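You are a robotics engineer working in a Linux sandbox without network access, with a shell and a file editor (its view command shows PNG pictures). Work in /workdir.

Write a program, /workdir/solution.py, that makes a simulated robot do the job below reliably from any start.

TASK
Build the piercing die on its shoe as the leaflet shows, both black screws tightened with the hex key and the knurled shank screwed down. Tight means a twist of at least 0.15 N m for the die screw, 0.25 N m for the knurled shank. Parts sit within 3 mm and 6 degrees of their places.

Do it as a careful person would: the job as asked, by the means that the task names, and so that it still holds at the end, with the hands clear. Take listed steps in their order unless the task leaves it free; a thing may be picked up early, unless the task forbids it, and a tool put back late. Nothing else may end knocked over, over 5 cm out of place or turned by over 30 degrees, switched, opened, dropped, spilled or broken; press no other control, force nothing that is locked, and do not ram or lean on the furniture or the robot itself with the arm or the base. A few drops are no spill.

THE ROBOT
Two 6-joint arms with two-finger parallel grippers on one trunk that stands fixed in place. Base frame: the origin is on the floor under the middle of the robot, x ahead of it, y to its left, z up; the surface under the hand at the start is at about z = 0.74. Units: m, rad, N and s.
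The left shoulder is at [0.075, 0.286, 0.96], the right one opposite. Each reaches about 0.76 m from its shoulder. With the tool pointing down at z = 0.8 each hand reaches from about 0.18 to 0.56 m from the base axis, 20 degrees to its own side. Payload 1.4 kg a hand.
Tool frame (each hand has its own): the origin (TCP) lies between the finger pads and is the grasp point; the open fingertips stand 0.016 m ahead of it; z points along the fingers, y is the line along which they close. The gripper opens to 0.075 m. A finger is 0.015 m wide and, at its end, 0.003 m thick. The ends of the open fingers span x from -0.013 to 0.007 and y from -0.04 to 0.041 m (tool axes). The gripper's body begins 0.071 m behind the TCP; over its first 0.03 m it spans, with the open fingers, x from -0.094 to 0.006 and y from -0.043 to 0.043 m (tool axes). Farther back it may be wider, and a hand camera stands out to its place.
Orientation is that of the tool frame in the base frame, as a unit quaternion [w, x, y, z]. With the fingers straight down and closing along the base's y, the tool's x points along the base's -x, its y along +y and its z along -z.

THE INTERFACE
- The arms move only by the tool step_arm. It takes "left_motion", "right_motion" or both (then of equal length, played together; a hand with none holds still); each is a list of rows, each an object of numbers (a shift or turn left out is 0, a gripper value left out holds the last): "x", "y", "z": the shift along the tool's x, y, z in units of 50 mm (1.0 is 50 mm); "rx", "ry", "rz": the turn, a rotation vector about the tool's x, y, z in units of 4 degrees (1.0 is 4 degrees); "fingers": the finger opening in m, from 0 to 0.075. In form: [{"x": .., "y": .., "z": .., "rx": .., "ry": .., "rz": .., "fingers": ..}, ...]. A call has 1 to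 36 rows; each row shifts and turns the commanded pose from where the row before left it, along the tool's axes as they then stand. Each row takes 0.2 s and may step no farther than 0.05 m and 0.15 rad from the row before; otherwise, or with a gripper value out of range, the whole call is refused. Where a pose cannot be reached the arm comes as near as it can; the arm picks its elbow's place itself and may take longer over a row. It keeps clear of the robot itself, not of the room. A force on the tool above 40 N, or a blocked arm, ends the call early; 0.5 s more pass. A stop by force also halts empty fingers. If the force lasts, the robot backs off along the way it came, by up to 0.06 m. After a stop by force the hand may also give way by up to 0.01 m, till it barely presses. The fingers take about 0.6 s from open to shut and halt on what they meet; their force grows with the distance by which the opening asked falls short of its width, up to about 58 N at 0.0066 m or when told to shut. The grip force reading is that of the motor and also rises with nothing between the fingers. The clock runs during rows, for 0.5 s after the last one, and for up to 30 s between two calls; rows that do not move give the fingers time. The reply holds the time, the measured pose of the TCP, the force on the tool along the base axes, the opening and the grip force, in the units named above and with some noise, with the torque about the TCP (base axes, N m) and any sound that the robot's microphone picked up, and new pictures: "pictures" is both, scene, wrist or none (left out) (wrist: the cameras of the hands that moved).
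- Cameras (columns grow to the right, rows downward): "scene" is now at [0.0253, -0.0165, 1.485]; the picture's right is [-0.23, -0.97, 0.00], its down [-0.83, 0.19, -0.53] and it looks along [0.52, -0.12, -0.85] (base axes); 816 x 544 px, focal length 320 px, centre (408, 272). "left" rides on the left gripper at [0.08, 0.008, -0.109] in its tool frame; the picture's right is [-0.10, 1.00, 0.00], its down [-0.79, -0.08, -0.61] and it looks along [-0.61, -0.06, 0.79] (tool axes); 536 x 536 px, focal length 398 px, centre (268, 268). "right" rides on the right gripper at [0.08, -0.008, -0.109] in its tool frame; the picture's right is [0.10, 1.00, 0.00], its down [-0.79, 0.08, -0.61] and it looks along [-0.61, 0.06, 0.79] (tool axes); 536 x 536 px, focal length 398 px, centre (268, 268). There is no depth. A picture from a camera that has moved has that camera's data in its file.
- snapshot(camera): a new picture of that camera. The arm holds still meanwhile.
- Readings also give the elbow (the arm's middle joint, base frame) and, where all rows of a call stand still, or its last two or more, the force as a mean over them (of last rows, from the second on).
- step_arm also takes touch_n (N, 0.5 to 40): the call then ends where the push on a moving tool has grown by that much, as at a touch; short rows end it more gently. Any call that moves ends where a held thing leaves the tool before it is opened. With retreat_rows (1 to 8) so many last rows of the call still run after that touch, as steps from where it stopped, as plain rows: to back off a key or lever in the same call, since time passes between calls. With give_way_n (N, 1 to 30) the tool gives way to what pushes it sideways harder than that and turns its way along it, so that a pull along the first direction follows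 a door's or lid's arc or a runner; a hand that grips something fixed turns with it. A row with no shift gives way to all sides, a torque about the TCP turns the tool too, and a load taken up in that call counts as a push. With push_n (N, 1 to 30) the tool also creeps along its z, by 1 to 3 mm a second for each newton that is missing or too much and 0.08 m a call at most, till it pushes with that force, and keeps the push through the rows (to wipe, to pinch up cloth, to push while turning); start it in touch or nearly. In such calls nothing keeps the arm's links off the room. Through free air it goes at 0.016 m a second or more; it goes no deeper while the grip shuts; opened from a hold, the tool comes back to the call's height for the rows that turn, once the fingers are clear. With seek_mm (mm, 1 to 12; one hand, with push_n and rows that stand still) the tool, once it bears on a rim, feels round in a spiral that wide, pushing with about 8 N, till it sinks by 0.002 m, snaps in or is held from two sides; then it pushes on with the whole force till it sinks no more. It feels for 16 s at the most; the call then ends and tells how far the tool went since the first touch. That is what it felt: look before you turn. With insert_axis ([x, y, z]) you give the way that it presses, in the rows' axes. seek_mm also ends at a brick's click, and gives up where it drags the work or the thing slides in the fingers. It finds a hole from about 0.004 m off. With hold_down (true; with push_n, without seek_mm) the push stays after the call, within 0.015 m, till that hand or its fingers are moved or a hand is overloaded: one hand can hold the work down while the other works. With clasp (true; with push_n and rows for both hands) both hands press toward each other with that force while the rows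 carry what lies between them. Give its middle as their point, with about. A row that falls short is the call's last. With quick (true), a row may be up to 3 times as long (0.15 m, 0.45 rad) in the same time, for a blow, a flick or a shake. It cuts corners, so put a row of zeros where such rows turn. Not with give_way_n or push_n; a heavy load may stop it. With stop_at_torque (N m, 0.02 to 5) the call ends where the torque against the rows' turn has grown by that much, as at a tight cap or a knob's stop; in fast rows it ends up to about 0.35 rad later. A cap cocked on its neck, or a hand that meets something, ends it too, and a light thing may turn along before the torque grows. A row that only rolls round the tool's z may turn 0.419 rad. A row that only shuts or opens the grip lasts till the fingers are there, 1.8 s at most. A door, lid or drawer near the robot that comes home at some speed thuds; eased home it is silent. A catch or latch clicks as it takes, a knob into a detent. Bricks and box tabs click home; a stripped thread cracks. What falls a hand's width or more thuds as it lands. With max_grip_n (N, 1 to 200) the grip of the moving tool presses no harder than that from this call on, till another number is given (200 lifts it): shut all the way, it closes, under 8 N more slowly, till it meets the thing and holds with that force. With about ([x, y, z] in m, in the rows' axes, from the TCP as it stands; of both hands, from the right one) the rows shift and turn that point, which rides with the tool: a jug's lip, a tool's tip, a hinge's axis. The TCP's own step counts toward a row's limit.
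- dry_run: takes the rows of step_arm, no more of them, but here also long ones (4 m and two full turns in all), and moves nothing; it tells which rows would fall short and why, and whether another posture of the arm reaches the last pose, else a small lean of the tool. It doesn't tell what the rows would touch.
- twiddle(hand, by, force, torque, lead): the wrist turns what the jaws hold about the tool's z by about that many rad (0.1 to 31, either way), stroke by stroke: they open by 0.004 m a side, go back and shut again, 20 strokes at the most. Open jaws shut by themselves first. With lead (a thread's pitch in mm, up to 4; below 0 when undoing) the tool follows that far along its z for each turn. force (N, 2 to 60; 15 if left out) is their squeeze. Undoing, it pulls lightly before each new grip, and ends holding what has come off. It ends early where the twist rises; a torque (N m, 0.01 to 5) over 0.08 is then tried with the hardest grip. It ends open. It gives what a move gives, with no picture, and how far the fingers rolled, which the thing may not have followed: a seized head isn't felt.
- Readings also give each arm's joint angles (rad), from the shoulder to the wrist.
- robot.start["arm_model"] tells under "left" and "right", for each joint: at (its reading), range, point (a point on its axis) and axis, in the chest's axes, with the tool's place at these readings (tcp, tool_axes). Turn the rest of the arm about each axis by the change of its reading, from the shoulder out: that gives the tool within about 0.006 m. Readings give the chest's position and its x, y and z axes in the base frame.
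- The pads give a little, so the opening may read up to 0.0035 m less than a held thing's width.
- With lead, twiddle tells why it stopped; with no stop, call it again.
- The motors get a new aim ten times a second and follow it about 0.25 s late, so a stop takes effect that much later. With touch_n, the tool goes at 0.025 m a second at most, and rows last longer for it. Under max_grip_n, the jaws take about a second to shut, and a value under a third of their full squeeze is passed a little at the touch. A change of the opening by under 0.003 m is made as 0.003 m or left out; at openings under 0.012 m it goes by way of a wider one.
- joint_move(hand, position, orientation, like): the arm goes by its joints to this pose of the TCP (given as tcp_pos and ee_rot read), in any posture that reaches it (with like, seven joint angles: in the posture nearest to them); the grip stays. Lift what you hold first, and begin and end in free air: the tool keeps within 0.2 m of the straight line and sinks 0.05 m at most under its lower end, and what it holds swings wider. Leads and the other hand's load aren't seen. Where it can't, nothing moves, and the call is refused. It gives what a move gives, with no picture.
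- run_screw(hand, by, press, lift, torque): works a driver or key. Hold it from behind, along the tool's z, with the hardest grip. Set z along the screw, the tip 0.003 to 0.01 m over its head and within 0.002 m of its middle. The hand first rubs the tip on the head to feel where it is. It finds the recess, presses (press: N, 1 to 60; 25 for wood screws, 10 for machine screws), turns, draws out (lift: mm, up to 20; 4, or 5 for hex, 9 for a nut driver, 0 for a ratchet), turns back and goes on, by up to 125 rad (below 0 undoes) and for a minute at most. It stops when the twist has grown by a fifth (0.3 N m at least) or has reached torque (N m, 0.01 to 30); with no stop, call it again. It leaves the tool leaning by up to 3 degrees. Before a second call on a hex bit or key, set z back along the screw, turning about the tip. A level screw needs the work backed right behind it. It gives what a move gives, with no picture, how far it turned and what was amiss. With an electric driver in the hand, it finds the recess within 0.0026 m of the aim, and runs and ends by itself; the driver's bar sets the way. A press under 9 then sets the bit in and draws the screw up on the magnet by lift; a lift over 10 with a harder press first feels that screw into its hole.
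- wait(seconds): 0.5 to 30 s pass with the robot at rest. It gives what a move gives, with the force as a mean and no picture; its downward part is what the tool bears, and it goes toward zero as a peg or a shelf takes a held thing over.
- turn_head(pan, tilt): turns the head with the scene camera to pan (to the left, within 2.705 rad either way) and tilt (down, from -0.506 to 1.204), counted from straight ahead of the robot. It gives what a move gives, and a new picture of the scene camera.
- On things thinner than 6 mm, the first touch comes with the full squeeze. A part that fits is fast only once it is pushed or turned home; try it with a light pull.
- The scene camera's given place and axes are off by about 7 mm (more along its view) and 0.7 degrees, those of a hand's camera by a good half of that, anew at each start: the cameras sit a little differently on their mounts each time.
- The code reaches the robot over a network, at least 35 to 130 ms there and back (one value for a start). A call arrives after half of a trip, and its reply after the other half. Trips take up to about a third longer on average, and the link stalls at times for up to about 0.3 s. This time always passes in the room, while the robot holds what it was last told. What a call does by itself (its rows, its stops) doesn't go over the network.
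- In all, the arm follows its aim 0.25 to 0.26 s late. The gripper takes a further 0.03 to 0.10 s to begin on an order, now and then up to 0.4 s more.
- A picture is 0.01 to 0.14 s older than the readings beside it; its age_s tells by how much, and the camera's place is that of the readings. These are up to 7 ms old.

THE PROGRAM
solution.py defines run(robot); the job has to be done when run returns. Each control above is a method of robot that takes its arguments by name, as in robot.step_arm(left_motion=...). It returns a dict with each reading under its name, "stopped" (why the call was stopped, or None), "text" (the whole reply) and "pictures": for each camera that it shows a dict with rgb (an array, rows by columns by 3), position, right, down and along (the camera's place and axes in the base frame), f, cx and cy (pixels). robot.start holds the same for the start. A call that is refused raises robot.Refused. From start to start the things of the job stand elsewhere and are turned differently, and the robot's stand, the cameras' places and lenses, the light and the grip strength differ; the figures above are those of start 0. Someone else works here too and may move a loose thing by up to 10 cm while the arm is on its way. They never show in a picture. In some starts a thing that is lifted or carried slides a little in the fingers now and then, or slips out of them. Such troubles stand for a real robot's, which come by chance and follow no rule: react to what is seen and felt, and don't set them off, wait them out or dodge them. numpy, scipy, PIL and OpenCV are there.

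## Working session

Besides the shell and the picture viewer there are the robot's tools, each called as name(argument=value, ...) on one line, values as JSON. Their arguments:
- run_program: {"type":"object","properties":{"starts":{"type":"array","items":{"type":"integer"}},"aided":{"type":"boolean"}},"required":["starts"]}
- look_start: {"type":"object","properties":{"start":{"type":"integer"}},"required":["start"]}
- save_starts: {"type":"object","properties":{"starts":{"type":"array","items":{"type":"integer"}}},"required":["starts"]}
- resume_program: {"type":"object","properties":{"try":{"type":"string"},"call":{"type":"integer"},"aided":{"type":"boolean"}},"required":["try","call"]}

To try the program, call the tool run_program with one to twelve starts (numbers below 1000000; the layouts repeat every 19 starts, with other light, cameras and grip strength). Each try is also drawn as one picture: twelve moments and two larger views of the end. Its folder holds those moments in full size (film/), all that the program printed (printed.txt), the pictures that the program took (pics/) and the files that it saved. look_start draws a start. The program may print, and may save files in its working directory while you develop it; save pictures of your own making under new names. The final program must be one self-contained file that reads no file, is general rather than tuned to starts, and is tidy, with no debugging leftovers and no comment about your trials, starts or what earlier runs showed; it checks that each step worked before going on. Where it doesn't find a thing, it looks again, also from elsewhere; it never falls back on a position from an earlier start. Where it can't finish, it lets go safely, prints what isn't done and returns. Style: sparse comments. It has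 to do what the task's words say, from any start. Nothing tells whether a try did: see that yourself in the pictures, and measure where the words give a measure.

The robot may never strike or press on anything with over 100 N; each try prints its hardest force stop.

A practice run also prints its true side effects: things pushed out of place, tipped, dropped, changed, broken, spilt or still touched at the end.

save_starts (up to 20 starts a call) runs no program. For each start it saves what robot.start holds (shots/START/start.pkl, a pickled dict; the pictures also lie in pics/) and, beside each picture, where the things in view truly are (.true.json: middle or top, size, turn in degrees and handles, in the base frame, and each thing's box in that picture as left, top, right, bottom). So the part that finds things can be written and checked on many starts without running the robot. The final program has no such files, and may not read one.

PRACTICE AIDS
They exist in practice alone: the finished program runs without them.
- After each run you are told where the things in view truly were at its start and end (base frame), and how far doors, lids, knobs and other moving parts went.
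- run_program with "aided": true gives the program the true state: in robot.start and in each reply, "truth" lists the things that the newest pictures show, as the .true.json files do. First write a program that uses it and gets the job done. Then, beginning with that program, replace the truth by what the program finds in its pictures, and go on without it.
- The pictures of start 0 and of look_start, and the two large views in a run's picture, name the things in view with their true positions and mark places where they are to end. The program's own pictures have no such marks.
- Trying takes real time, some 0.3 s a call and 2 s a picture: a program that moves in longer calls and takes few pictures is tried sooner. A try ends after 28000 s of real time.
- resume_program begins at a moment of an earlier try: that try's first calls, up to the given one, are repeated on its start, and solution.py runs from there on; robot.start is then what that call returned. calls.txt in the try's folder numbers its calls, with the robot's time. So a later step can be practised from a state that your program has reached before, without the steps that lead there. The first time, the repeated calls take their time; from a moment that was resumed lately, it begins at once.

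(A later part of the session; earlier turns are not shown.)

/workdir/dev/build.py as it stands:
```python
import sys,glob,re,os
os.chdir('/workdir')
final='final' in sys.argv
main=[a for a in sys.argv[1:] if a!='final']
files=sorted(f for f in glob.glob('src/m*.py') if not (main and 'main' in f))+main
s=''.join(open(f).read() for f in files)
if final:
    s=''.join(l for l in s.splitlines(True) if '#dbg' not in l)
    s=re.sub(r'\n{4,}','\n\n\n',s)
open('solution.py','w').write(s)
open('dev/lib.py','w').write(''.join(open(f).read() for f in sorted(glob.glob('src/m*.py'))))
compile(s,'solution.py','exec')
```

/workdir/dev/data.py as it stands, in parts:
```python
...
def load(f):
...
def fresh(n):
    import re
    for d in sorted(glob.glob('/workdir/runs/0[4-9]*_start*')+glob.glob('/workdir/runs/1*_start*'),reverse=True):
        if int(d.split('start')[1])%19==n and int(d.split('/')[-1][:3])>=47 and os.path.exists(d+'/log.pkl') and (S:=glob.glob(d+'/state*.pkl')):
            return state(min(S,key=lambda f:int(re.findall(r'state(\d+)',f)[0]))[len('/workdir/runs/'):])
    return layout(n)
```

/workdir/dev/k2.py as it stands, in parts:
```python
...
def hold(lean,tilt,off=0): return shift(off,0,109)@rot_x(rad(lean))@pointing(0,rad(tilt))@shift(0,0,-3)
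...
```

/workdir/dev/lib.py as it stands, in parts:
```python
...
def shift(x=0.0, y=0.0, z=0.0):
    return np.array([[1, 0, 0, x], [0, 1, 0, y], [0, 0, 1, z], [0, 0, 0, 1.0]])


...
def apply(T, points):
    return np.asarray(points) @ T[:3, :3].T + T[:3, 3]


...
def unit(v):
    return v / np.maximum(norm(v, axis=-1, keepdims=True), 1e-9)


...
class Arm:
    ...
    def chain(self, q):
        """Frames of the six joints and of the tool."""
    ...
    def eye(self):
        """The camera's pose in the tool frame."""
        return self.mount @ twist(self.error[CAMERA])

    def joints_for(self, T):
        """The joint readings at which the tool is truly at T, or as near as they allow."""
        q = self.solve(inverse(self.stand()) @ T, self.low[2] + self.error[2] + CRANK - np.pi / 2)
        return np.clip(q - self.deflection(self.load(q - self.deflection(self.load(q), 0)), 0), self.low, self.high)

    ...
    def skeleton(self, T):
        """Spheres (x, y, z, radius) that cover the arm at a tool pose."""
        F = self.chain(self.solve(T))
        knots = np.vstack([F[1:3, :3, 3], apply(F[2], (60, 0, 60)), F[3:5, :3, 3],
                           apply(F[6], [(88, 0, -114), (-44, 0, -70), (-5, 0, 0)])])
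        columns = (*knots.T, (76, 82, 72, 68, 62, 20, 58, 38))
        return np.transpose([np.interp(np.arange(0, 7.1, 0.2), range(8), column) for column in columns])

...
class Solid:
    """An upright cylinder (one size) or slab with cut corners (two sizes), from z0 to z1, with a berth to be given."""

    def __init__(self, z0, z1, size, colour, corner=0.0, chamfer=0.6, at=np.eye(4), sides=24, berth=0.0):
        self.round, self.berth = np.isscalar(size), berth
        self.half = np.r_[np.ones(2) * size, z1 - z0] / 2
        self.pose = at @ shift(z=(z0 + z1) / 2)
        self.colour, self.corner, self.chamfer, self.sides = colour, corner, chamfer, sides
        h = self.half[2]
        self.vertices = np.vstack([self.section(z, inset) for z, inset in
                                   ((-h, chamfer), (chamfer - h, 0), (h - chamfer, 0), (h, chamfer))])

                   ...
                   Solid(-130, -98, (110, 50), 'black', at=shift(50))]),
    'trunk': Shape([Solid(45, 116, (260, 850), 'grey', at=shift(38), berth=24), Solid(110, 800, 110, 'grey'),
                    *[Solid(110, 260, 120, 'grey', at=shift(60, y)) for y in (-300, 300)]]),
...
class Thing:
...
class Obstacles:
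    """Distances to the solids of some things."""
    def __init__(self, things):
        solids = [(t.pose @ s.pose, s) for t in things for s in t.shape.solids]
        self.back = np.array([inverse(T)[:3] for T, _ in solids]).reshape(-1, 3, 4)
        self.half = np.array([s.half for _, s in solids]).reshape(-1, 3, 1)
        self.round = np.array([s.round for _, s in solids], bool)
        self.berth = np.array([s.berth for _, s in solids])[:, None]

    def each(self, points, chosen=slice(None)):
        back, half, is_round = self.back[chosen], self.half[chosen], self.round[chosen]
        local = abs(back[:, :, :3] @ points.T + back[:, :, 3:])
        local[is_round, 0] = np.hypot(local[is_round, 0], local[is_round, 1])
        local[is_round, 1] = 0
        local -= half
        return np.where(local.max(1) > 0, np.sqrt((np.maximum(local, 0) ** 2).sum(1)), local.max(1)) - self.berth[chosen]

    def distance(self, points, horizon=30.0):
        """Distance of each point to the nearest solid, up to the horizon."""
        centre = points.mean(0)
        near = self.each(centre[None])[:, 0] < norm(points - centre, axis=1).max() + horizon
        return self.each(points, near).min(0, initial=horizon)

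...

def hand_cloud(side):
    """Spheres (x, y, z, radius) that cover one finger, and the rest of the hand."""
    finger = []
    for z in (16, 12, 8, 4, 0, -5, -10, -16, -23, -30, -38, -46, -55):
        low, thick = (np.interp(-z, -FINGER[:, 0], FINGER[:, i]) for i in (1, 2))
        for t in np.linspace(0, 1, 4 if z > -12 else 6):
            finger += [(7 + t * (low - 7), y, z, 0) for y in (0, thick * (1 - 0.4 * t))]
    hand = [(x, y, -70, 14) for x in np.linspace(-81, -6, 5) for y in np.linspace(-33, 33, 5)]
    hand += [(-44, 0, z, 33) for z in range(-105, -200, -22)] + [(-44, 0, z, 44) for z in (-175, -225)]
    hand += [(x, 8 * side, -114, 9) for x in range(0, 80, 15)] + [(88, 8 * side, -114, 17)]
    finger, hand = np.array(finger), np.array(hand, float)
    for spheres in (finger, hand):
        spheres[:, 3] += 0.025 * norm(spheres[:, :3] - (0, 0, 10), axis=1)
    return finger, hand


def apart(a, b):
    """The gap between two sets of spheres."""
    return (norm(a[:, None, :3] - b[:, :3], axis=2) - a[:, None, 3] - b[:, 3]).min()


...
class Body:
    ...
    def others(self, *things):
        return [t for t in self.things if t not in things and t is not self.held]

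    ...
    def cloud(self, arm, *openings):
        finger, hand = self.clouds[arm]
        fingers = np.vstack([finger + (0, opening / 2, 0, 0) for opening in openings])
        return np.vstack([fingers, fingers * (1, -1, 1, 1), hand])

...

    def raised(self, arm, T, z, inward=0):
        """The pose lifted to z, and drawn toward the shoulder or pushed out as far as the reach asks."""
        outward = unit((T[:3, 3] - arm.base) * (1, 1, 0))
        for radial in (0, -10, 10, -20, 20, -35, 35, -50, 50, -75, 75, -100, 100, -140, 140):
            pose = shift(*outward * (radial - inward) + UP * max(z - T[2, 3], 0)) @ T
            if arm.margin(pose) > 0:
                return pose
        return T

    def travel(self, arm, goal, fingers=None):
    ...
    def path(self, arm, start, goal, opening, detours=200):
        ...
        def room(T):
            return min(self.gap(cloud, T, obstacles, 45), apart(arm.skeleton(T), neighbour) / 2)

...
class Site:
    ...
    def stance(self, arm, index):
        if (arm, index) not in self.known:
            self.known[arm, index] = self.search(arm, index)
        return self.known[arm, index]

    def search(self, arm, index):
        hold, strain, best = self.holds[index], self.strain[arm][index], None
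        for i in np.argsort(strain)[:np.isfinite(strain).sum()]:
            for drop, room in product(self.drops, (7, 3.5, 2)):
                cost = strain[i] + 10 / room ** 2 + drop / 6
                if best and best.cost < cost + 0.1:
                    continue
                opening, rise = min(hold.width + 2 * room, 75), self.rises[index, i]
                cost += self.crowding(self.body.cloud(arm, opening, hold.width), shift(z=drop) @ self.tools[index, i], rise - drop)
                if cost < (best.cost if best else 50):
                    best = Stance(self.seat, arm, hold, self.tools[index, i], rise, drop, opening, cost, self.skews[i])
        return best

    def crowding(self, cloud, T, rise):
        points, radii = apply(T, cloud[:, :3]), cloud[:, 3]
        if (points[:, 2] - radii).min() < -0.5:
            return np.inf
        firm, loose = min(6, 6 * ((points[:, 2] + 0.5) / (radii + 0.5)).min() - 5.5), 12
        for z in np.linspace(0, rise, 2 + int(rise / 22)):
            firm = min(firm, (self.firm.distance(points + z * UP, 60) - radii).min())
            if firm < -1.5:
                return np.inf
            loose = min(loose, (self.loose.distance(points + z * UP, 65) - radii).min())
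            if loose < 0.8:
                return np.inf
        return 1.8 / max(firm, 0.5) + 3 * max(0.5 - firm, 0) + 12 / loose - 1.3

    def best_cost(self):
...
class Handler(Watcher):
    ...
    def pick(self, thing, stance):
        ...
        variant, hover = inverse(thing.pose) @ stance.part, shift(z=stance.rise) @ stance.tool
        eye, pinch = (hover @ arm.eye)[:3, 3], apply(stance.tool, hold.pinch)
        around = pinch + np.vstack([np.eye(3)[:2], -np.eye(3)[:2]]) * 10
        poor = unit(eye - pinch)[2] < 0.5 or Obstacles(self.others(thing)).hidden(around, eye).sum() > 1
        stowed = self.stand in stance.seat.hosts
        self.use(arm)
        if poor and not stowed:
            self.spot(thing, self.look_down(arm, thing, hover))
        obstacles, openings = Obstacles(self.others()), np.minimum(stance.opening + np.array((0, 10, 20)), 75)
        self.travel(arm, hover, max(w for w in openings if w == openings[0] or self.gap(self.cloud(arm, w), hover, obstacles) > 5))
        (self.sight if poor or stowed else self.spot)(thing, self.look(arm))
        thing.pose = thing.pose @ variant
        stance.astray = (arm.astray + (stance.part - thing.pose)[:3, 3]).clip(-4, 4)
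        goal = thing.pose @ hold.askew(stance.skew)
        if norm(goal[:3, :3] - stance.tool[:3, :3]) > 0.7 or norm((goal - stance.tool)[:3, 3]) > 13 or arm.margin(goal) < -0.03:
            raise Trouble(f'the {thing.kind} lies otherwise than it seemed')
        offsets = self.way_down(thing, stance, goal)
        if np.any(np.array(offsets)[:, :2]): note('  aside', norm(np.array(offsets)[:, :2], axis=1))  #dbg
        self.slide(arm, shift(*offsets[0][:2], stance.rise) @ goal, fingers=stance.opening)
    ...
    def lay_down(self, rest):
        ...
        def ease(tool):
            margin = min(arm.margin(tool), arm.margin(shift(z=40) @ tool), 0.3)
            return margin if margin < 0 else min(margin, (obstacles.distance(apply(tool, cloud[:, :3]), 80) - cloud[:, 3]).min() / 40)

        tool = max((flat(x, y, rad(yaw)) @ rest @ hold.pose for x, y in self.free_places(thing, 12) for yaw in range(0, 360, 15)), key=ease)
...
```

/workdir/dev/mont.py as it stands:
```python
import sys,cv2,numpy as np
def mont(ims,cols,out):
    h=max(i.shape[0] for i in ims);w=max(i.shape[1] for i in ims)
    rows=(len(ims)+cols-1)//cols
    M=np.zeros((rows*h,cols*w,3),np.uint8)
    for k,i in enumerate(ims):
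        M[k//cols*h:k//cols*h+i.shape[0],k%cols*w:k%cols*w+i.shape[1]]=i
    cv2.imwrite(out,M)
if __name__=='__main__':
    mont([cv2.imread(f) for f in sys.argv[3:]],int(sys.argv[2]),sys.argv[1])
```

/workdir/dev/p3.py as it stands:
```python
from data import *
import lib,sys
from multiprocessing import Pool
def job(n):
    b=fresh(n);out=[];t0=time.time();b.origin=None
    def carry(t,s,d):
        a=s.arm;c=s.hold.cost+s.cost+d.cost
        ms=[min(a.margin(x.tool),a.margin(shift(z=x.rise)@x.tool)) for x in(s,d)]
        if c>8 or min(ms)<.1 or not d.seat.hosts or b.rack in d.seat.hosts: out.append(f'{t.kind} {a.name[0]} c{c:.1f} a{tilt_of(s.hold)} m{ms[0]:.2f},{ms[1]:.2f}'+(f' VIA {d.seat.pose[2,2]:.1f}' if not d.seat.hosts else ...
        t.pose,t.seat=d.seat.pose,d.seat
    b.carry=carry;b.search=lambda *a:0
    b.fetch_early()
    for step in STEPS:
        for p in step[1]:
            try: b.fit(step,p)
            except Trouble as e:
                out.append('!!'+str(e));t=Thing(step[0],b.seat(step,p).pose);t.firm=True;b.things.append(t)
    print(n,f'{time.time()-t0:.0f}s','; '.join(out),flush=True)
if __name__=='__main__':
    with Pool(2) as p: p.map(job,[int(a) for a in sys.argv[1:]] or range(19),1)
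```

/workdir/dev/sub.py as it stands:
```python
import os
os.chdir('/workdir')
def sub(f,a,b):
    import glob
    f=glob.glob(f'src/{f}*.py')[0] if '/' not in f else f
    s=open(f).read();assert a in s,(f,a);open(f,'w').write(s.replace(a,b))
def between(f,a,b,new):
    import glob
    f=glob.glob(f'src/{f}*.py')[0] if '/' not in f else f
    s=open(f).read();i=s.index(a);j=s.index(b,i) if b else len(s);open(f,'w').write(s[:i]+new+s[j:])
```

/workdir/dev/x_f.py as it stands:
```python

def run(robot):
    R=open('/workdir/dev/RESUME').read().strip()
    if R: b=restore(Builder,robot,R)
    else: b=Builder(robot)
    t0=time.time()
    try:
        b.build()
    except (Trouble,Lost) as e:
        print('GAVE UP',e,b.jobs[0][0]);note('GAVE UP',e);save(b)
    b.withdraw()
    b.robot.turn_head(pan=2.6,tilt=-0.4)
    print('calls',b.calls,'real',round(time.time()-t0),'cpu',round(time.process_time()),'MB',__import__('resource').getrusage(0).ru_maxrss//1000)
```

```bash
cd /workdir/dev; export OMP_NUM_THREADS=1 OPENBLAS_NUM_THREADS=1; cat > d13.py <<'E'
from data import *
import re,collections
np.set_printoptions(precision=1,suppress=True,linewidth=170)
b=fresh(11);arm=b.arms[1];out=pickle.load(open('../runs/052_start11/probe.pkl','rb'))
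trunk=Obstacles([b.things[0]]);c=b.cloud(arm,75);R=collections.defaultdict(list)
for T,S,n,txt in out:
    rows=re.findall(r'row (\d+): ([^;]*); short by ([\d.]+) m and ([\d.]+)',txt)
    if rows and (len(rows)>1 or int(rows[0][0])!=n or 'body' not in rows[0][1] or float(rows[0][3])>.03): R['other'].append(0);continue
    sh=float(rows[0][2])*1000 if rows else 0
    X=shift(*unit((S-T)[:3,3])*sh)@T
    P=apply(X,c[:,:3]);d=trunk.distance(P,200)+24-c[:,3];i=d.argmin()
    part='cam' if c[i,0]>20 else 'finger' if c[i,2]>-60 else 'body' if c[i,2]>-80 else 'motor' if c[i,2]>-170 else 'wrist'
    face=('top' if P[i,2]>116 else 'under' if P[i,2]<45 else 'mid')+('-front' if P[i,0]>168 else '')+('-side' if P[i,1]<-425 else '')
    R[part,face,'x' if S[0,3]>T[0,3]+1 else 'z'].append(round(d[i]) if rows else f'<{d[i]:.0f}')
for k in sorted(R,key=str): print(k,len(R[k]),sorted(R[k],key=lambda v:v if not isinstance(v,str) else -99)[:40] if k!='other' else '')
E
python d13.py
```

```text
('body', 'mid-front', 'x') 2 [-7, -2]
('body', 'top-front', 'x') 3 [-4, 2, 4]
('body', 'top-side', 'z') 1 [0]
('cam', 'mid-front', 'x') 32 [-11, -9, -9, -9, -8, -8, -8, -8, -7, -7, -7, -7, -7, -7, -7, -6, -6, -6, -5, -5, -5, -5, -5, -5, -5, -4, -4, -4, -4, -3, -3, -1]
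('cam', 'mid-front-side', 'x') 2 [-7, -7]
('cam', 'top', 'x') 7 [20, 21, 21, 22, 27, 28, 29]
('cam', 'top', 'z') 30 ['<-13', '<-13', -15, -14, -13, -12, -11, -11, -11, -11, -11, -11, -10, -10, -10, -10, -9, -9, -9, -9, -9, -9, -9, -8, -8, -7, 18, 34, 37, 42]
('cam', 'top-front', 'x') 5 [-14, -11, -11, -7, -7]
('cam', 'top-front', 'z') 8 ['<-13', '<-13', -13, -12, -12, -11, -10, -9]
('cam', 'top-side', 'z') 1 [-10]
('cam', 'under-front', 'x') 2 [-2, -1]
('finger', 'mid', 'x') 84 ['<-12', '<-14', '<-16', '<-14', '<-13', '<-14', '<-12', -16, -16, -15, -15, -14, -14, -14, -13, -13, -13, -13, -13, -13, -13, -13, -12, -12, -12, -12, -12, -12, -12, -11, -11, -11, -11, -11, -10, -10, -9, -8, -8, -8]
('finger', 'mid', 'z') 3 [-3, -3, -3]
('finger', 'mid-front', 'x') 15 [-2, -2, -1, -1, -1, 0, 0, 0, 1, 1, 1, 2, 3, 3, 3]
('finger', 'mid-front', 'z') 2 [-1, -1]
('finger', 'top', 'x') 2 [0, 30]
('finger', 'top', 'z') 48 [0, 0, 1, 1, 1, 2, 2, 2, 2, 2, 2, 2, 2, 3, 3, 3, 3, 3, 3, 3, 3, 3, 3, 3, 4, 4, 4, 4, 4, 4, 4, 4, 5, 5, 5, 5, 5, 5, 6, 6]
('finger', 'top-front', 'z') 2 [4, 8]
('finger', 'top-side', 'x') 1 [0]
('finger', 'under', 'x') 1 [-2]
('finger', 'under-front', 'x') 2 [3, 3]
('motor', 'top-front', 'x') 1 [-2]
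('wrist', 'top', 'z') 1 ['<-21']
('wrist', 'top-front', 'z') 2 ['<-21', '<-19']
other 3 
```

```bash
cd /workdir && PYTHONPATH=dev python - <<'E'
from sub import *
sub('m3_','''from z0 to z1, with a berth to be given."""''','''from z0 to z1."""''')
sub('m3_',''', sides=24, berth=0.0):
        self.round, self.berth = np.isscalar(size), berth''',''', sides=24):
        self.round = np.isscalar(size)''')
sub('m3_',", berth=24)",")")
sub('m3_','''        self.berth = np.array([s.berth for _, s in solids])[:, None]
''','')
sub('m3_',''' - self.berth[chosen]''','')
sub('m5_','''    def raised(self, arm, T, z, inward=0):''','''    def berth(self, arm, cloud, T):
        """How far a hand may still go toward the trunk, be it truly or by the readings."""
        def gap(pose):
            return (TRUNK.distance(apply(pose, cloud[:, :3]), 99) - cloud[:, 3]).min()

        true = gap(T) - 7
        return true if true > 33 else min(true, gap(arm.chain(arm.joints_for(T))[6]))

    def raised(self, arm, T, z, inward=0):''')
sub('m5_','''def hand_cloud(side):''','''TRUNK = Obstacles([Thing('trunk', np.eye(4))])


def hand_cloud(side):''')
sub('m5_','''apart(arm.skeleton(T), neighbour) / 2)''','''self.berth(arm, cloud, T), apart(arm.skeleton(T), neighbour) / 2)''')
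sub('m7_','''                cost += self.crowding(self.body.cloud(arm, opening, hold.width), shift(z=drop) @ self.tools[index, i], rise - drop)
''','''                cost += self.crowding(arm, self.body.cloud(arm, opening, hold.width), shift(z=drop) @ self.tools[index, i], rise - drop)
''')
sub('m7_','def crowding(self, cloud, T, rise):','def crowding(self, arm, cloud, T, rise):')
sub('m7_','''        return 1.8 / max(firm, 0.5) + 3 * max(0.5 - firm, 0) + 12 / loose - 1.3
''','''        berth = min(self.body.berth(arm, cloud, shift(z=z) @ T) for z in (0, rise))
        if berth < 0:
            return np.inf
        return 1.8 / max(firm, 0.5) + 3 * max(0.5 - firm, 0) + 12 / loose - 1.3 + 0.3 * max(14 - berth, 0)
''')
sub('m8_','''self.gap(self.cloud(arm, w), hover, obstacles) > 5))''','''roomy(self.cloud(arm, w))))''')
sub('m8_','''        obstacles, openings = Obstacles(self.others()), np.minimum(stance.opening + np.array((0, 10, 20)), 75)
        self.travel(arm, hover, max(w for w in openings if w == openings[0] or roomy(self.cloud(arm, w))))
''','''        clouds = {w: self.cloud(arm, w) for w in np.minimum(stance.opening + np.array((10, 20)), 75)}
        roomy = [w for w, cloud in clouds.items()
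                 if min(self.gap(cloud, hover, Obstacles(self.others())), self.berth(arm, cloud, hover)) > 5]
        self.travel(arm, hover, max(roomy, default=stance.opening))
''')
sub('m8_','''            return margin if margin < 0 else min(margin, (obstacles.distance(apply(tool, cloud[:, :3]), 80) - cloud[:, 3]).min() / 40)
''','''            if margin < 0:
                return margin
            gap = (obstacles.distance(apply(tool, cloud[:, :3]), 80) - cloud[:, 3]).min()
            return min(margin, gap / 40, self.berth(arm, cloud, tool) / 60)
''')
E
python dev/build.py dev/x_common.py dev/x_f.py; cd dev; export OMP_NUM_THREADS=1 OPENBLAS_NUM_THREADS=1; timeout 570 python p3.py 2 16 18 17 11 14 5 | cut -c1-260
```

```text
16 89s screw l c2.9 a88 m0.37,0.34 VIA 0.2; screw l c3.4 a-80 m0.87,0.64 VIA 0.2; shank l c9.3 a80 m0.63,0.18
2 149s screw l c3.3 a-96 m0.25,0.29 VIA 0.2
18 67s screw l c13.3 a180 m0.47,0.48 VIA 0.2
17 72s screw l c8.4 a-32 m0.10,0.21; shank l c5.6 a80 m0.09,0.45
11 106s pin r c9.1 a-88 m0.77,0.56 VIA 0.0; pin r c13.4 a-40 m0.39,0.42; screw l c3.3 a-72 m0.26,0.91 VIA 0.2
14 70s screw l c9.4 a-48 m0.11,0.04; screw l c4.5 a120 m0.36,0.35 VIA 0.2
5 69s screw l c2.6 a88 m0.49,0.62 VIA 0.2; shank l c9.8 a80 m0.23,0.57
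```

run_program(starts=[11,12,17,2,0,6,7,8], aided=true)

```text
start 11: the program ran to its end; ended at 2819 s after 2053 calls; force stops 0; side effects: none; picture: runs/053_start11/film.png
truly, at the start (base frame, m): guide pillar middle [0.493, 0.02, 0.801], turned -90.0 degrees; dowel pin middle [0.47, -0.145, 0.745], turned 91.0 degrees; die button middle [0.592, -0.228, 0.752], turned -157.0 degrees; die spring middle [0.593, -0.31, 0.765], turned -51.0 degrees; guide bush middle [0.563, -0.41, 0.753], turned 141.0 degrees; punch middle [0.268, -0.14, 0.764], turned -49.0 degrees; guide pillar middle [0.493, -0.03, 0.801], turned -90.0 degrees; dowel pin middle [0.273, 0.0, 0.757], turned 141.0 degrees; die button middle [0.393, -0.187, 0.752], turned 148.0 degrees; die spring middle [0.37, -0.68, 0.765], turned -109.0 degrees; guide bush middle [0.343, -0.433, 0.753], turned -73.0 degrees; punch middle [0.297, -0.04, 0.764], turned 120.0 degrees; die block middle [0.564, -0.508, 0.748], turned 109.0 degrees; punch plate middle [0.391, -0.557, 0.749], turned 34.0 degrees; die screw middle [0.33, -0.109, 0.745], turned -119.0 degrees; die screw middle [0.548, -0.164, 0.745], turned 70.0 degrees
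truly, at the end (base frame, m): guide pillar middle [0.457, -0.252, 0.8], turned -170.0 degrees; dowel pin middle [0.476, -0.287, 0.762], turned -126.0 degrees; die button middle [0.459, -0.298, 0.778], turned 171.0 degrees; die spring middle [0.457, -0.252, 0.79], turned -97.0 degrees; guide bush middle [0.456, -0.252, 0.83], turned -6.0 degrees; punch middle [0.456, -0.297, 0.819], turned 174.0 degrees; guide pillar middle [0.458, -0.368, 0.8], turned -124.0 degrees; dowel pin middle [0.44, -0.333, 0.763], turned 51.0 degrees; die button middle [0.458, -0.323, 0.778], turned 58.0 degrees; die spring middle [0.457, -0.368, 0.79], turned 128.0 degrees; guide bush middle [0.457, -0.368, 0.829], turned -105.0 degrees; punch middle [0.457, -0.322, 0.819], turned -148.0 degrees; die block middle [0.458, -0.31, 0.773], turned 90.0 degrees; punch plate middle [0.457, -0.31, 0.824], turned -89.0 degrees; die screw middle [0.44, -0.287, 0.774], turned 115.0 degrees; knurled shank middle [0.457, -0.31, 0.859], turned -167.0 degrees
calls 2052 real 1736 cpu 207 MB 442

start 12: the program ran to its end; ended at 3334 s after 2370 calls; force stops 18, the hardest at 50 N; side effects: none; picture: runs/053_start12/film.png
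truly, at the start (base frame, m): guide pillar middle [0.543, 0.27, 0.801], turned -90.0 degrees; dowel pin middle [0.369, 0.284, 0.757], turned 172.0 degrees; die button middle [0.412, 0.364, 0.752], turned 144.0 degrees; guide bush middle [0.677, -0.346, 0.753], turned 128.0 degrees; punch middle [0.627, 0.233, 0.764], turned -68.0 degrees; guide pillar middle [0.543, 0.22, 0.801], turned -90.0 degrees; dowel pin middle [0.614, 0.283, 0.757], turned 108.0 degrees; die button middle [0.371, -0.137, 0.752], turned 150.0 degrees; die spring middle [0.392, -0.313, 0.765], turned -86.0 degrees; punch middle [0.352, -0.037, 0.764], turned -54.0 degrees; die block middle [0.453, -0.449, 0.748], turned 5.0 degrees; punch plate middle [0.502, -0.255, 0.749], turned 0.0 degrees; die screw middle [0.336, 0.058, 0.745], turned 155.0 degrees; die screw middle [0.633, 0.038, 0.745], turned -33.0 degrees; knurled shank middle [0.61, -0.05, 0.759], turned 85.0 degrees; red hex key middle [0.618, -0.44, 0.805], turned -90.0 degrees
truly, at the end (base frame, m): guide pillar middle [0.616, -0.075, 0.795], turned -152.0 degrees; dowel pin middle [0.49, -0.083, 0.762], turned -164.0 degrees; die button middle [0.508, -0.047, 0.778], turned 7.0 degrees; die spring middle [0.509, -0.117, 0.79], turned 104.0 degrees; guide bush middle [0.511, -0.116, 0.833], turned 122.0 degrees; punch middle [0.575, -0.091, 0.812], turned -169.0 degrees; guide pillar middle [0.51, -0.117, 0.8], turned 167.0 degrees; dowel pin middle [0.526, -0.037, 0.762], turned 121.0 degrees; die button middle [0.508, -0.072, 0.778], turned -90.0 degrees; die spring middle [0.613, -0.077, 0.766], turned 101.0 degrees; guide bush middle [0.618, -0.074, 0.815], turned -90.0 degrees; die block middle [0.508, -0.06, 0.773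], turned 90.0 degrees; punch plate middle [0.564, -0.096, 0.818], turned 22.0 degrees; die screw middle [0.49, -0.037, 0.774], turned 143.0 degrees; die screw middle [0.526, -0.083, 0.774], turned 146.0 degrees; knurled shank middle [0.569, -0.094, 0.853], turned 68.0 degrees
GAVE UP the shank could not be brought to its place screw the shank down
calls 2369 real 2015 cpu 277 MB 454

start 17: the program ran to its end; ended at 3292 s after 2545 calls; force stops 0; side effects: none; picture: runs/053_start17/film.png
truly, at the start (base frame, m): guide pillar middle [0.443, 0.32, 0.801], turned -90.0 degrees; dowel pin middle [0.485, 0.111, 0.757], turned -111.0 degrees; die button middle [0.286, 0.103, 0.752], turned -28.0 degrees; die spring middle [0.463, -0.236, 0.765], turned 155.0 degrees; guide bush middle [0.48, -0.152, 0.753], turned -156.0 degrees; punch middle [0.516, 0.076, 0.764], turned -36.0 degrees; guide pillar middle [0.443, 0.27, 0.801], turned -90.0 degrees; dowel pin middle [0.497, 0.407, 0.757], turned 25.0 degrees; die button middle [0.498, -0.104, 0.752], turned 169.0 degrees; die spring middle [0.352, -0.351, 0.765], turned 60.0 degrees; guide bush middle [0.6, -0.342, 0.753], turned 10.0 degrees; die block middle [0.296, 0.037, 0.748], turned 175.0 degrees; punch plate middle [0.288, -0.123, 0.749], turned -88.0 degrees; die screw middle [0.22, 0.09, 0.745], turned -163.0 degrees; die screw middle [0.336, 0.109, 0.745], turned -66.0 degrees; knurled shank middle [0.334, 0.496, 0.759], turned 122.0 degrees
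truly, at the end (base frame, m): die spring middle [0.463, -0.236, 0.765], turned 155.0 degrees; die spring middle [0.352, -0.351, 0.765], turned 60.0 degrees; guide bush middle [0.6, -0.342, 0.753], turned 10.0 degrees
GAVE UP the screws do not get tight tighten the screws
calls 2544 real 1906 cpu 118 MB 417

start 2: the program ran to its end; ended at 2265 s after 1452 calls; force stops 0; side effects: none; picture: runs/053_start2/film.png
truly, at the start (base frame, m): guide pillar middle [0.393, 0.32, 0.801], turned -90.0 degrees; dowel pin middle [0.231, 0.273, 0.757], turned 53.0 degrees; die button middle [0.361, 0.134, 0.749], turned 57.0 degrees; die spring middle [0.341, -0.324, 0.765], turned -91.0 degrees; guide bush middle [0.2, -0.126, 0.753], turned 93.0 degrees; punch middle [0.542, 0.072, 0.764], turned -108.0 degrees; guide pillar middle [0.393, 0.27, 0.801], turned -90.0 degrees; dowel pin middle [0.272, -0.043, 0.757], turned 32.0 degrees; die button middle [0.365, 0.4, 0.752], turned 60.0 degrees; die spring middle [0.524, -0.286, 0.765], turned -66.0 degrees; guide bush middle [0.49, -0.11, 0.753], turned 75.0 degrees; punch middle [0.415, 0.008, 0.764], turned -28.0 degrees; die block middle [0.395, -0.191, 0.748], turned -29.0 degrees; punch plate middle [0.331, -0.423, 0.749], turned -174.0 degrees; die screw middle [0.237, -0.057, 0.745], turned -50.0 degrees; die screw middle [0.496, 0.273, 0.745], turned -112.0 degrees
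truly, at the end (base frame, m): guide pillar middle [0.358, -0.068, 0.8], turned -134.0 degrees; guide bush middle [0.356, 0.047, 0.83], turned -37.0 degrees; guide pillar middle [0.357, 0.048, 0.8], turned 42.0 degrees; guide bush middle [0.358, -0.068, 0.829], turned 114.0 degrees; punch plate middle [0.357, -0.011, 0.824], turned -89.0 degrees; knurled shank middle [0.357, -0.011, 0.859], turned 51.0 degrees
calls 1451 real 1417 cpu 238 MB 397

start 0: the program ran to its end; ended at 2343 s after 1698 calls; force stops 0; side effects: none; picture: runs/053_start0/film.png
truly, at the start (base frame, m): guide pillar middle [0.543, 0.17, 0.801], turned -90.0 degrees; dowel pin middle [0.351, 0.018, 0.757], turned 85.0 degrees; die button middle [0.639, 0.057, 0.752], turned 127.0 degrees; die spring middle [0.608, -0.252, 0.765], turned 170.0 degrees; guide bush middle [0.384, -0.483, 0.753], turned 12.0 degrees; punch middle [0.46, -0.041, 0.764], turned 135.0 degrees; guide pillar middle [0.543, 0.12, 0.801], turned -90.0 degrees; dowel pin middle [0.64, -0.068, 0.757], turned 45.0 degrees; die button middle [0.355, 0.138, 0.752], turned -172.0 degrees; die spring middle [0.368, -0.235, 0.765], turned -133.0 degrees; guide bush middle [0.41, -0.542, 0.753], turned 16.0 degrees; punch middle [0.495, 0.293, 0.764], turned -67.0 degrees; die block middle [0.561, -0.335, 0.748], turned -111.0 degrees; punch plate middle [0.39, -0.366, 0.749], turned 92.0 degrees; die screw middle [0.377, 0.073, 0.745], turned -111.0 degrees; die screw middle [0.359, -0.143, 0.745], turned -143.0 degrees
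truly, at the end (base frame, m): guide pillar middle [0.507, -0.102, 0.8], turned -90.0 degrees; guide bush middle [0.51, -0.218, 0.83], turned -64.0 degrees; punch middle [0.508, -0.172, 0.819], turned -74.0 degrees; guide pillar middle [0.509, -0.218, 0.8], turned 170.0 degrees; punch plate middle [0.508, -0.159, 0.824], turned 92.0 degrees; knurled shank middle [0.508, -0.159, 0.859], turned 120.0 degrees
calls 1697 real 1385 cpu 127 MB 397

start 6: the program ran to its end; ended at 2990 s after 2380 calls; force stops 0; side effects: none; picture: runs/053_start6/film.png
truly, at the start (base frame, m): dowel pin middle [0.603, 0.152, 0.757], turned 38.0 degrees; die button middle [0.339, 0.273, 0.752], turned -14.0 degrees; die spring middle [0.474, -0.258, 0.765], turned -132.0 degrees; guide bush middle [0.628, -0.336, 0.753], turned 16.0 degrees; punch middle [0.405, 0.367, 0.764], turned -26.0 degrees; guide pillar middle [0.543, 0.22, 0.801], turned -90.0 degrees; dowel pin middle [0.429, 0.021, 0.757], turned 0.0 degrees; die button middle [0.73, 0.241, 0.752], turned 157.0 degrees; die spring middle [0.609, -0.072, 0.765], turned -179.0 degrees; guide bush middle [0.415, -0.262, 0.753], turned 161.0 degrees; punch middle [0.541, -0.199, 0.764], turned 98.0 degrees; die block middle [0.629, 0.056, 0.748], turned -148.0 degrees; punch plate middle [0.466, -0.541, 0.749], turned -8.0 degrees; die screw middle [0.334, 0.219, 0.745], turned -16.0 degrees; die screw middle [0.346, 0.116, 0.745], turned 129.0 degrees; knurled shank middle [0.434, 0.142, 0.781], turned -146.0 degrees
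truly, at the end (base frame, m): guide pillar middle [0.509, -0.117, 0.8], turned -89.0 degrees; die button middle [0.509, -0.073, 0.778], turned -135.0 degrees; die spring middle [0.509, -0.118, 0.79], turned -115.0 degrees; guide bush middle [0.507, -0.001, 0.829], turned 52.0 degrees; punch middle [0.508, -0.046, 0.819], turned -145.0 degrees; guide pillar middle [0.507, -0.001, 0.8], turned -76.0 degrees; dowel pin middle [0.49, -0.083, 0.762], turned -12.0 degrees; die button middle [0.508, -0.048, 0.778], turned 96.0 degrees; die spring middle [0.508, -0.001, 0.79], turned -148.0 degrees; guide bush middle [0.509, -0.117, 0.83], turned -67.0 degrees; punch middle [0.508, -0.071, 0.819], turned -32.0 degrees; die block middle [0.508, -0.06, 0.773], turned -90.0 degrees; punch plate middle [0.508, -0.059, 0.824], turned 91.0 degrees; die screw middle [0.49, -0.037, 0.774], turned 88.0 degrees; knurled shank middle [0.508, -0.059, 0.859], turned 174.0 degrees
calls 2379 real 1824 cpu 127 MB 420

start 7: the program ran to its end; ended at 1647 s after 1302 calls; force stops 0; side effects: none; picture: runs/053_start7/film.png
truly, at the start (base frame, m): guide pillar middle [0.493, 0.22, 0.801], turned -90.0 degrees; dowel pin middle [0.679, 0.254, 0.757], turned 27.0 degrees; die button middle [0.355, -0.011, 0.752], turned 60.0 degrees; die spring middle [0.543, -0.247, 0.765], turned 82.0 degrees; guide bush middle [0.648, -0.454, 0.753], turned 148.0 degrees; punch middle [0.592, 0.055, 0.764], turned 88.0 degrees; guide pillar middle [0.493, 0.17, 0.801], turned -90.0 degrees; dowel pin middle [0.675, 0.124, 0.757], turned -64.0 degrees; die button middle [0.302, -0.008, 0.752], turned -31.0 degrees; guide bush middle [0.474, -0.432, 0.753], turned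 7.0 degrees; punch middle [0.55, -0.174, 0.764], turned 139.0 degrees; die block middle [0.322, -0.142, 0.748], turned -55.0 degrees; punch plate middle [0.342, -0.385, 0.749], turned -119.0 degrees; die screw middle [0.315, 0.245, 0.745], turned -135.0 degrees; die screw middle [0.555, 0.019, 0.745], turned 98.0 degrees; knurled shank middle [0.509, 0.326, 0.759], turned -160.0 degrees
truly, at the end (base frame, m): die spring middle [0.543, -0.247, 0.765], turned 82.0 degrees; guide bush middle [0.648, -0.454, 0.753], turned 148.0 degrees; die spring middle [0.53, -0.324, 0.765], turned 108.0 degrees; guide bush middle [0.474, -0.432, 0.753], turned 7.0 degrees; punch plate middle [0.342, -0.385, 0.749], turned -119.0 degrees
GAVE UP no key is within reach tighten the screws
calls 1301 real 927 cpu 87 MB 403

start 8: the program ran to its end; ended at 2449 s after 1658 calls; force stops 0; side effects: none; picture: runs/053_start8/film.png
truly, at the start (base frame, m): guide pillar middle [0.493, 0.32, 0.801], turned -90.0 degrees; dowel pin middle [0.578, 0.172, 0.757], turned -164.0 degrees; die button middle [0.311, 0.144, 0.752], turned 121.0 degrees; die spring middle [0.607, -0.239, 0.765], turned 77.0 degrees; guide bush middle [0.518, -0.176, 0.753], turned -167.0 degrees; dowel pin middle [0.329, 0.372, 0.757], turned 111.0 degrees; die button middle [0.54, 0.021, 0.752], turned 141.0 degrees; die spring middle [0.589, -0.068, 0.765], turned 34.0 degrees; guide bush middle [0.616, -0.126, 0.753], turned 105.0 degrees; punch middle [0.446, -0.161, 0.764], turned 142.0 degrees; die block middle [0.349, -0.155, 0.748], turned 166.0 degrees; punch plate middle [0.458, -0.31, 0.749], turned 104.0 degrees; die screw middle [0.285, 0.324, 0.745], turned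 -95.0 degrees; die screw middle [0.286, 0.267, 0.745], turned 93.0 degrees; knurled shank middle [0.612, 0.056, 0.759], turned -55.0 degrees; red hex key middle [0.568, -0.39, 0.805], turned -90.0 degrees
truly, at the end (base frame, m): guide pillar middle [0.459, -0.068, 0.8], turned -91.0 degrees; guide bush middle [0.46, -0.068, 0.829], turned -124.0 degrees; punch middle [0.458, 0.003, 0.819], turned -158.0 degrees; guide pillar middle [0.457, 0.048, 0.8], turned -78.0 degrees; guide bush middle [0.457, 0.048, 0.829], turned 142.0 degrees; punch plate middle [0.458, -0.01, 0.824], turned -88.0 degrees; knurled shank middle [0.458, -0.01, 0.859], turned 26.0 degrees
calls 1657 real 1478 cpu 160 MB 393
```

```bash
cd /workdir; wc -l src/*.py; ls dev | head -100
```

```text
   123 src/m0_geom.py
   152 src/m1_arm.py
    69 src/m2_view.py
   215 src/m3_things.py
   177 src/m4_edges.py
    97 src/m4b_calib.py
    75 src/m4c_scene.py
   241 src/m4d_parts.py
   235 src/m5_body.py
   192 src/m6_survey.py
   258 src/m7_plan.py
   342 src/m8_hands.py
   166 src/m8b_screw.py
   179 src/m9_build.py
    10 src/m9_main.py
  2531 total
RESUME
__pycache__
build.py
c1.py
c2.py
c3.py
cal.pkl
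d1.py
d10.py
d11.py
d12.py
d13.py
d2.py
d3.py
d4.py
d5.py
d6.py
d7.py
d8.py
d9.py
data.py
f1.py
g1.py
g2.py
g3.py
g4.py
g5.py
g6.py
g7.py
k0.py
k1.py
k2.py
k3.py
k4.py
k5.py
k6.py
k7.py
k8.py
k9.py
kin.py
lib.py
map.py
mont.py
n.sh
notes.txt
p1.py
p2.py
p3.py
q1.py
res.pkl
s.sh
sec.sh
sh.py
simple.py
sub.py
t1.py
t2.py
t3.py
t4.py
t5.py
vis0.py
x_a.py
x_b.py
x_c.py
x_cal.py
x_common.py
x_d.py
x_d0.py
x_e.py
x_f.py
x_g.py
x_j.py
x_p.py
x_settle.py
x_survey.py
```

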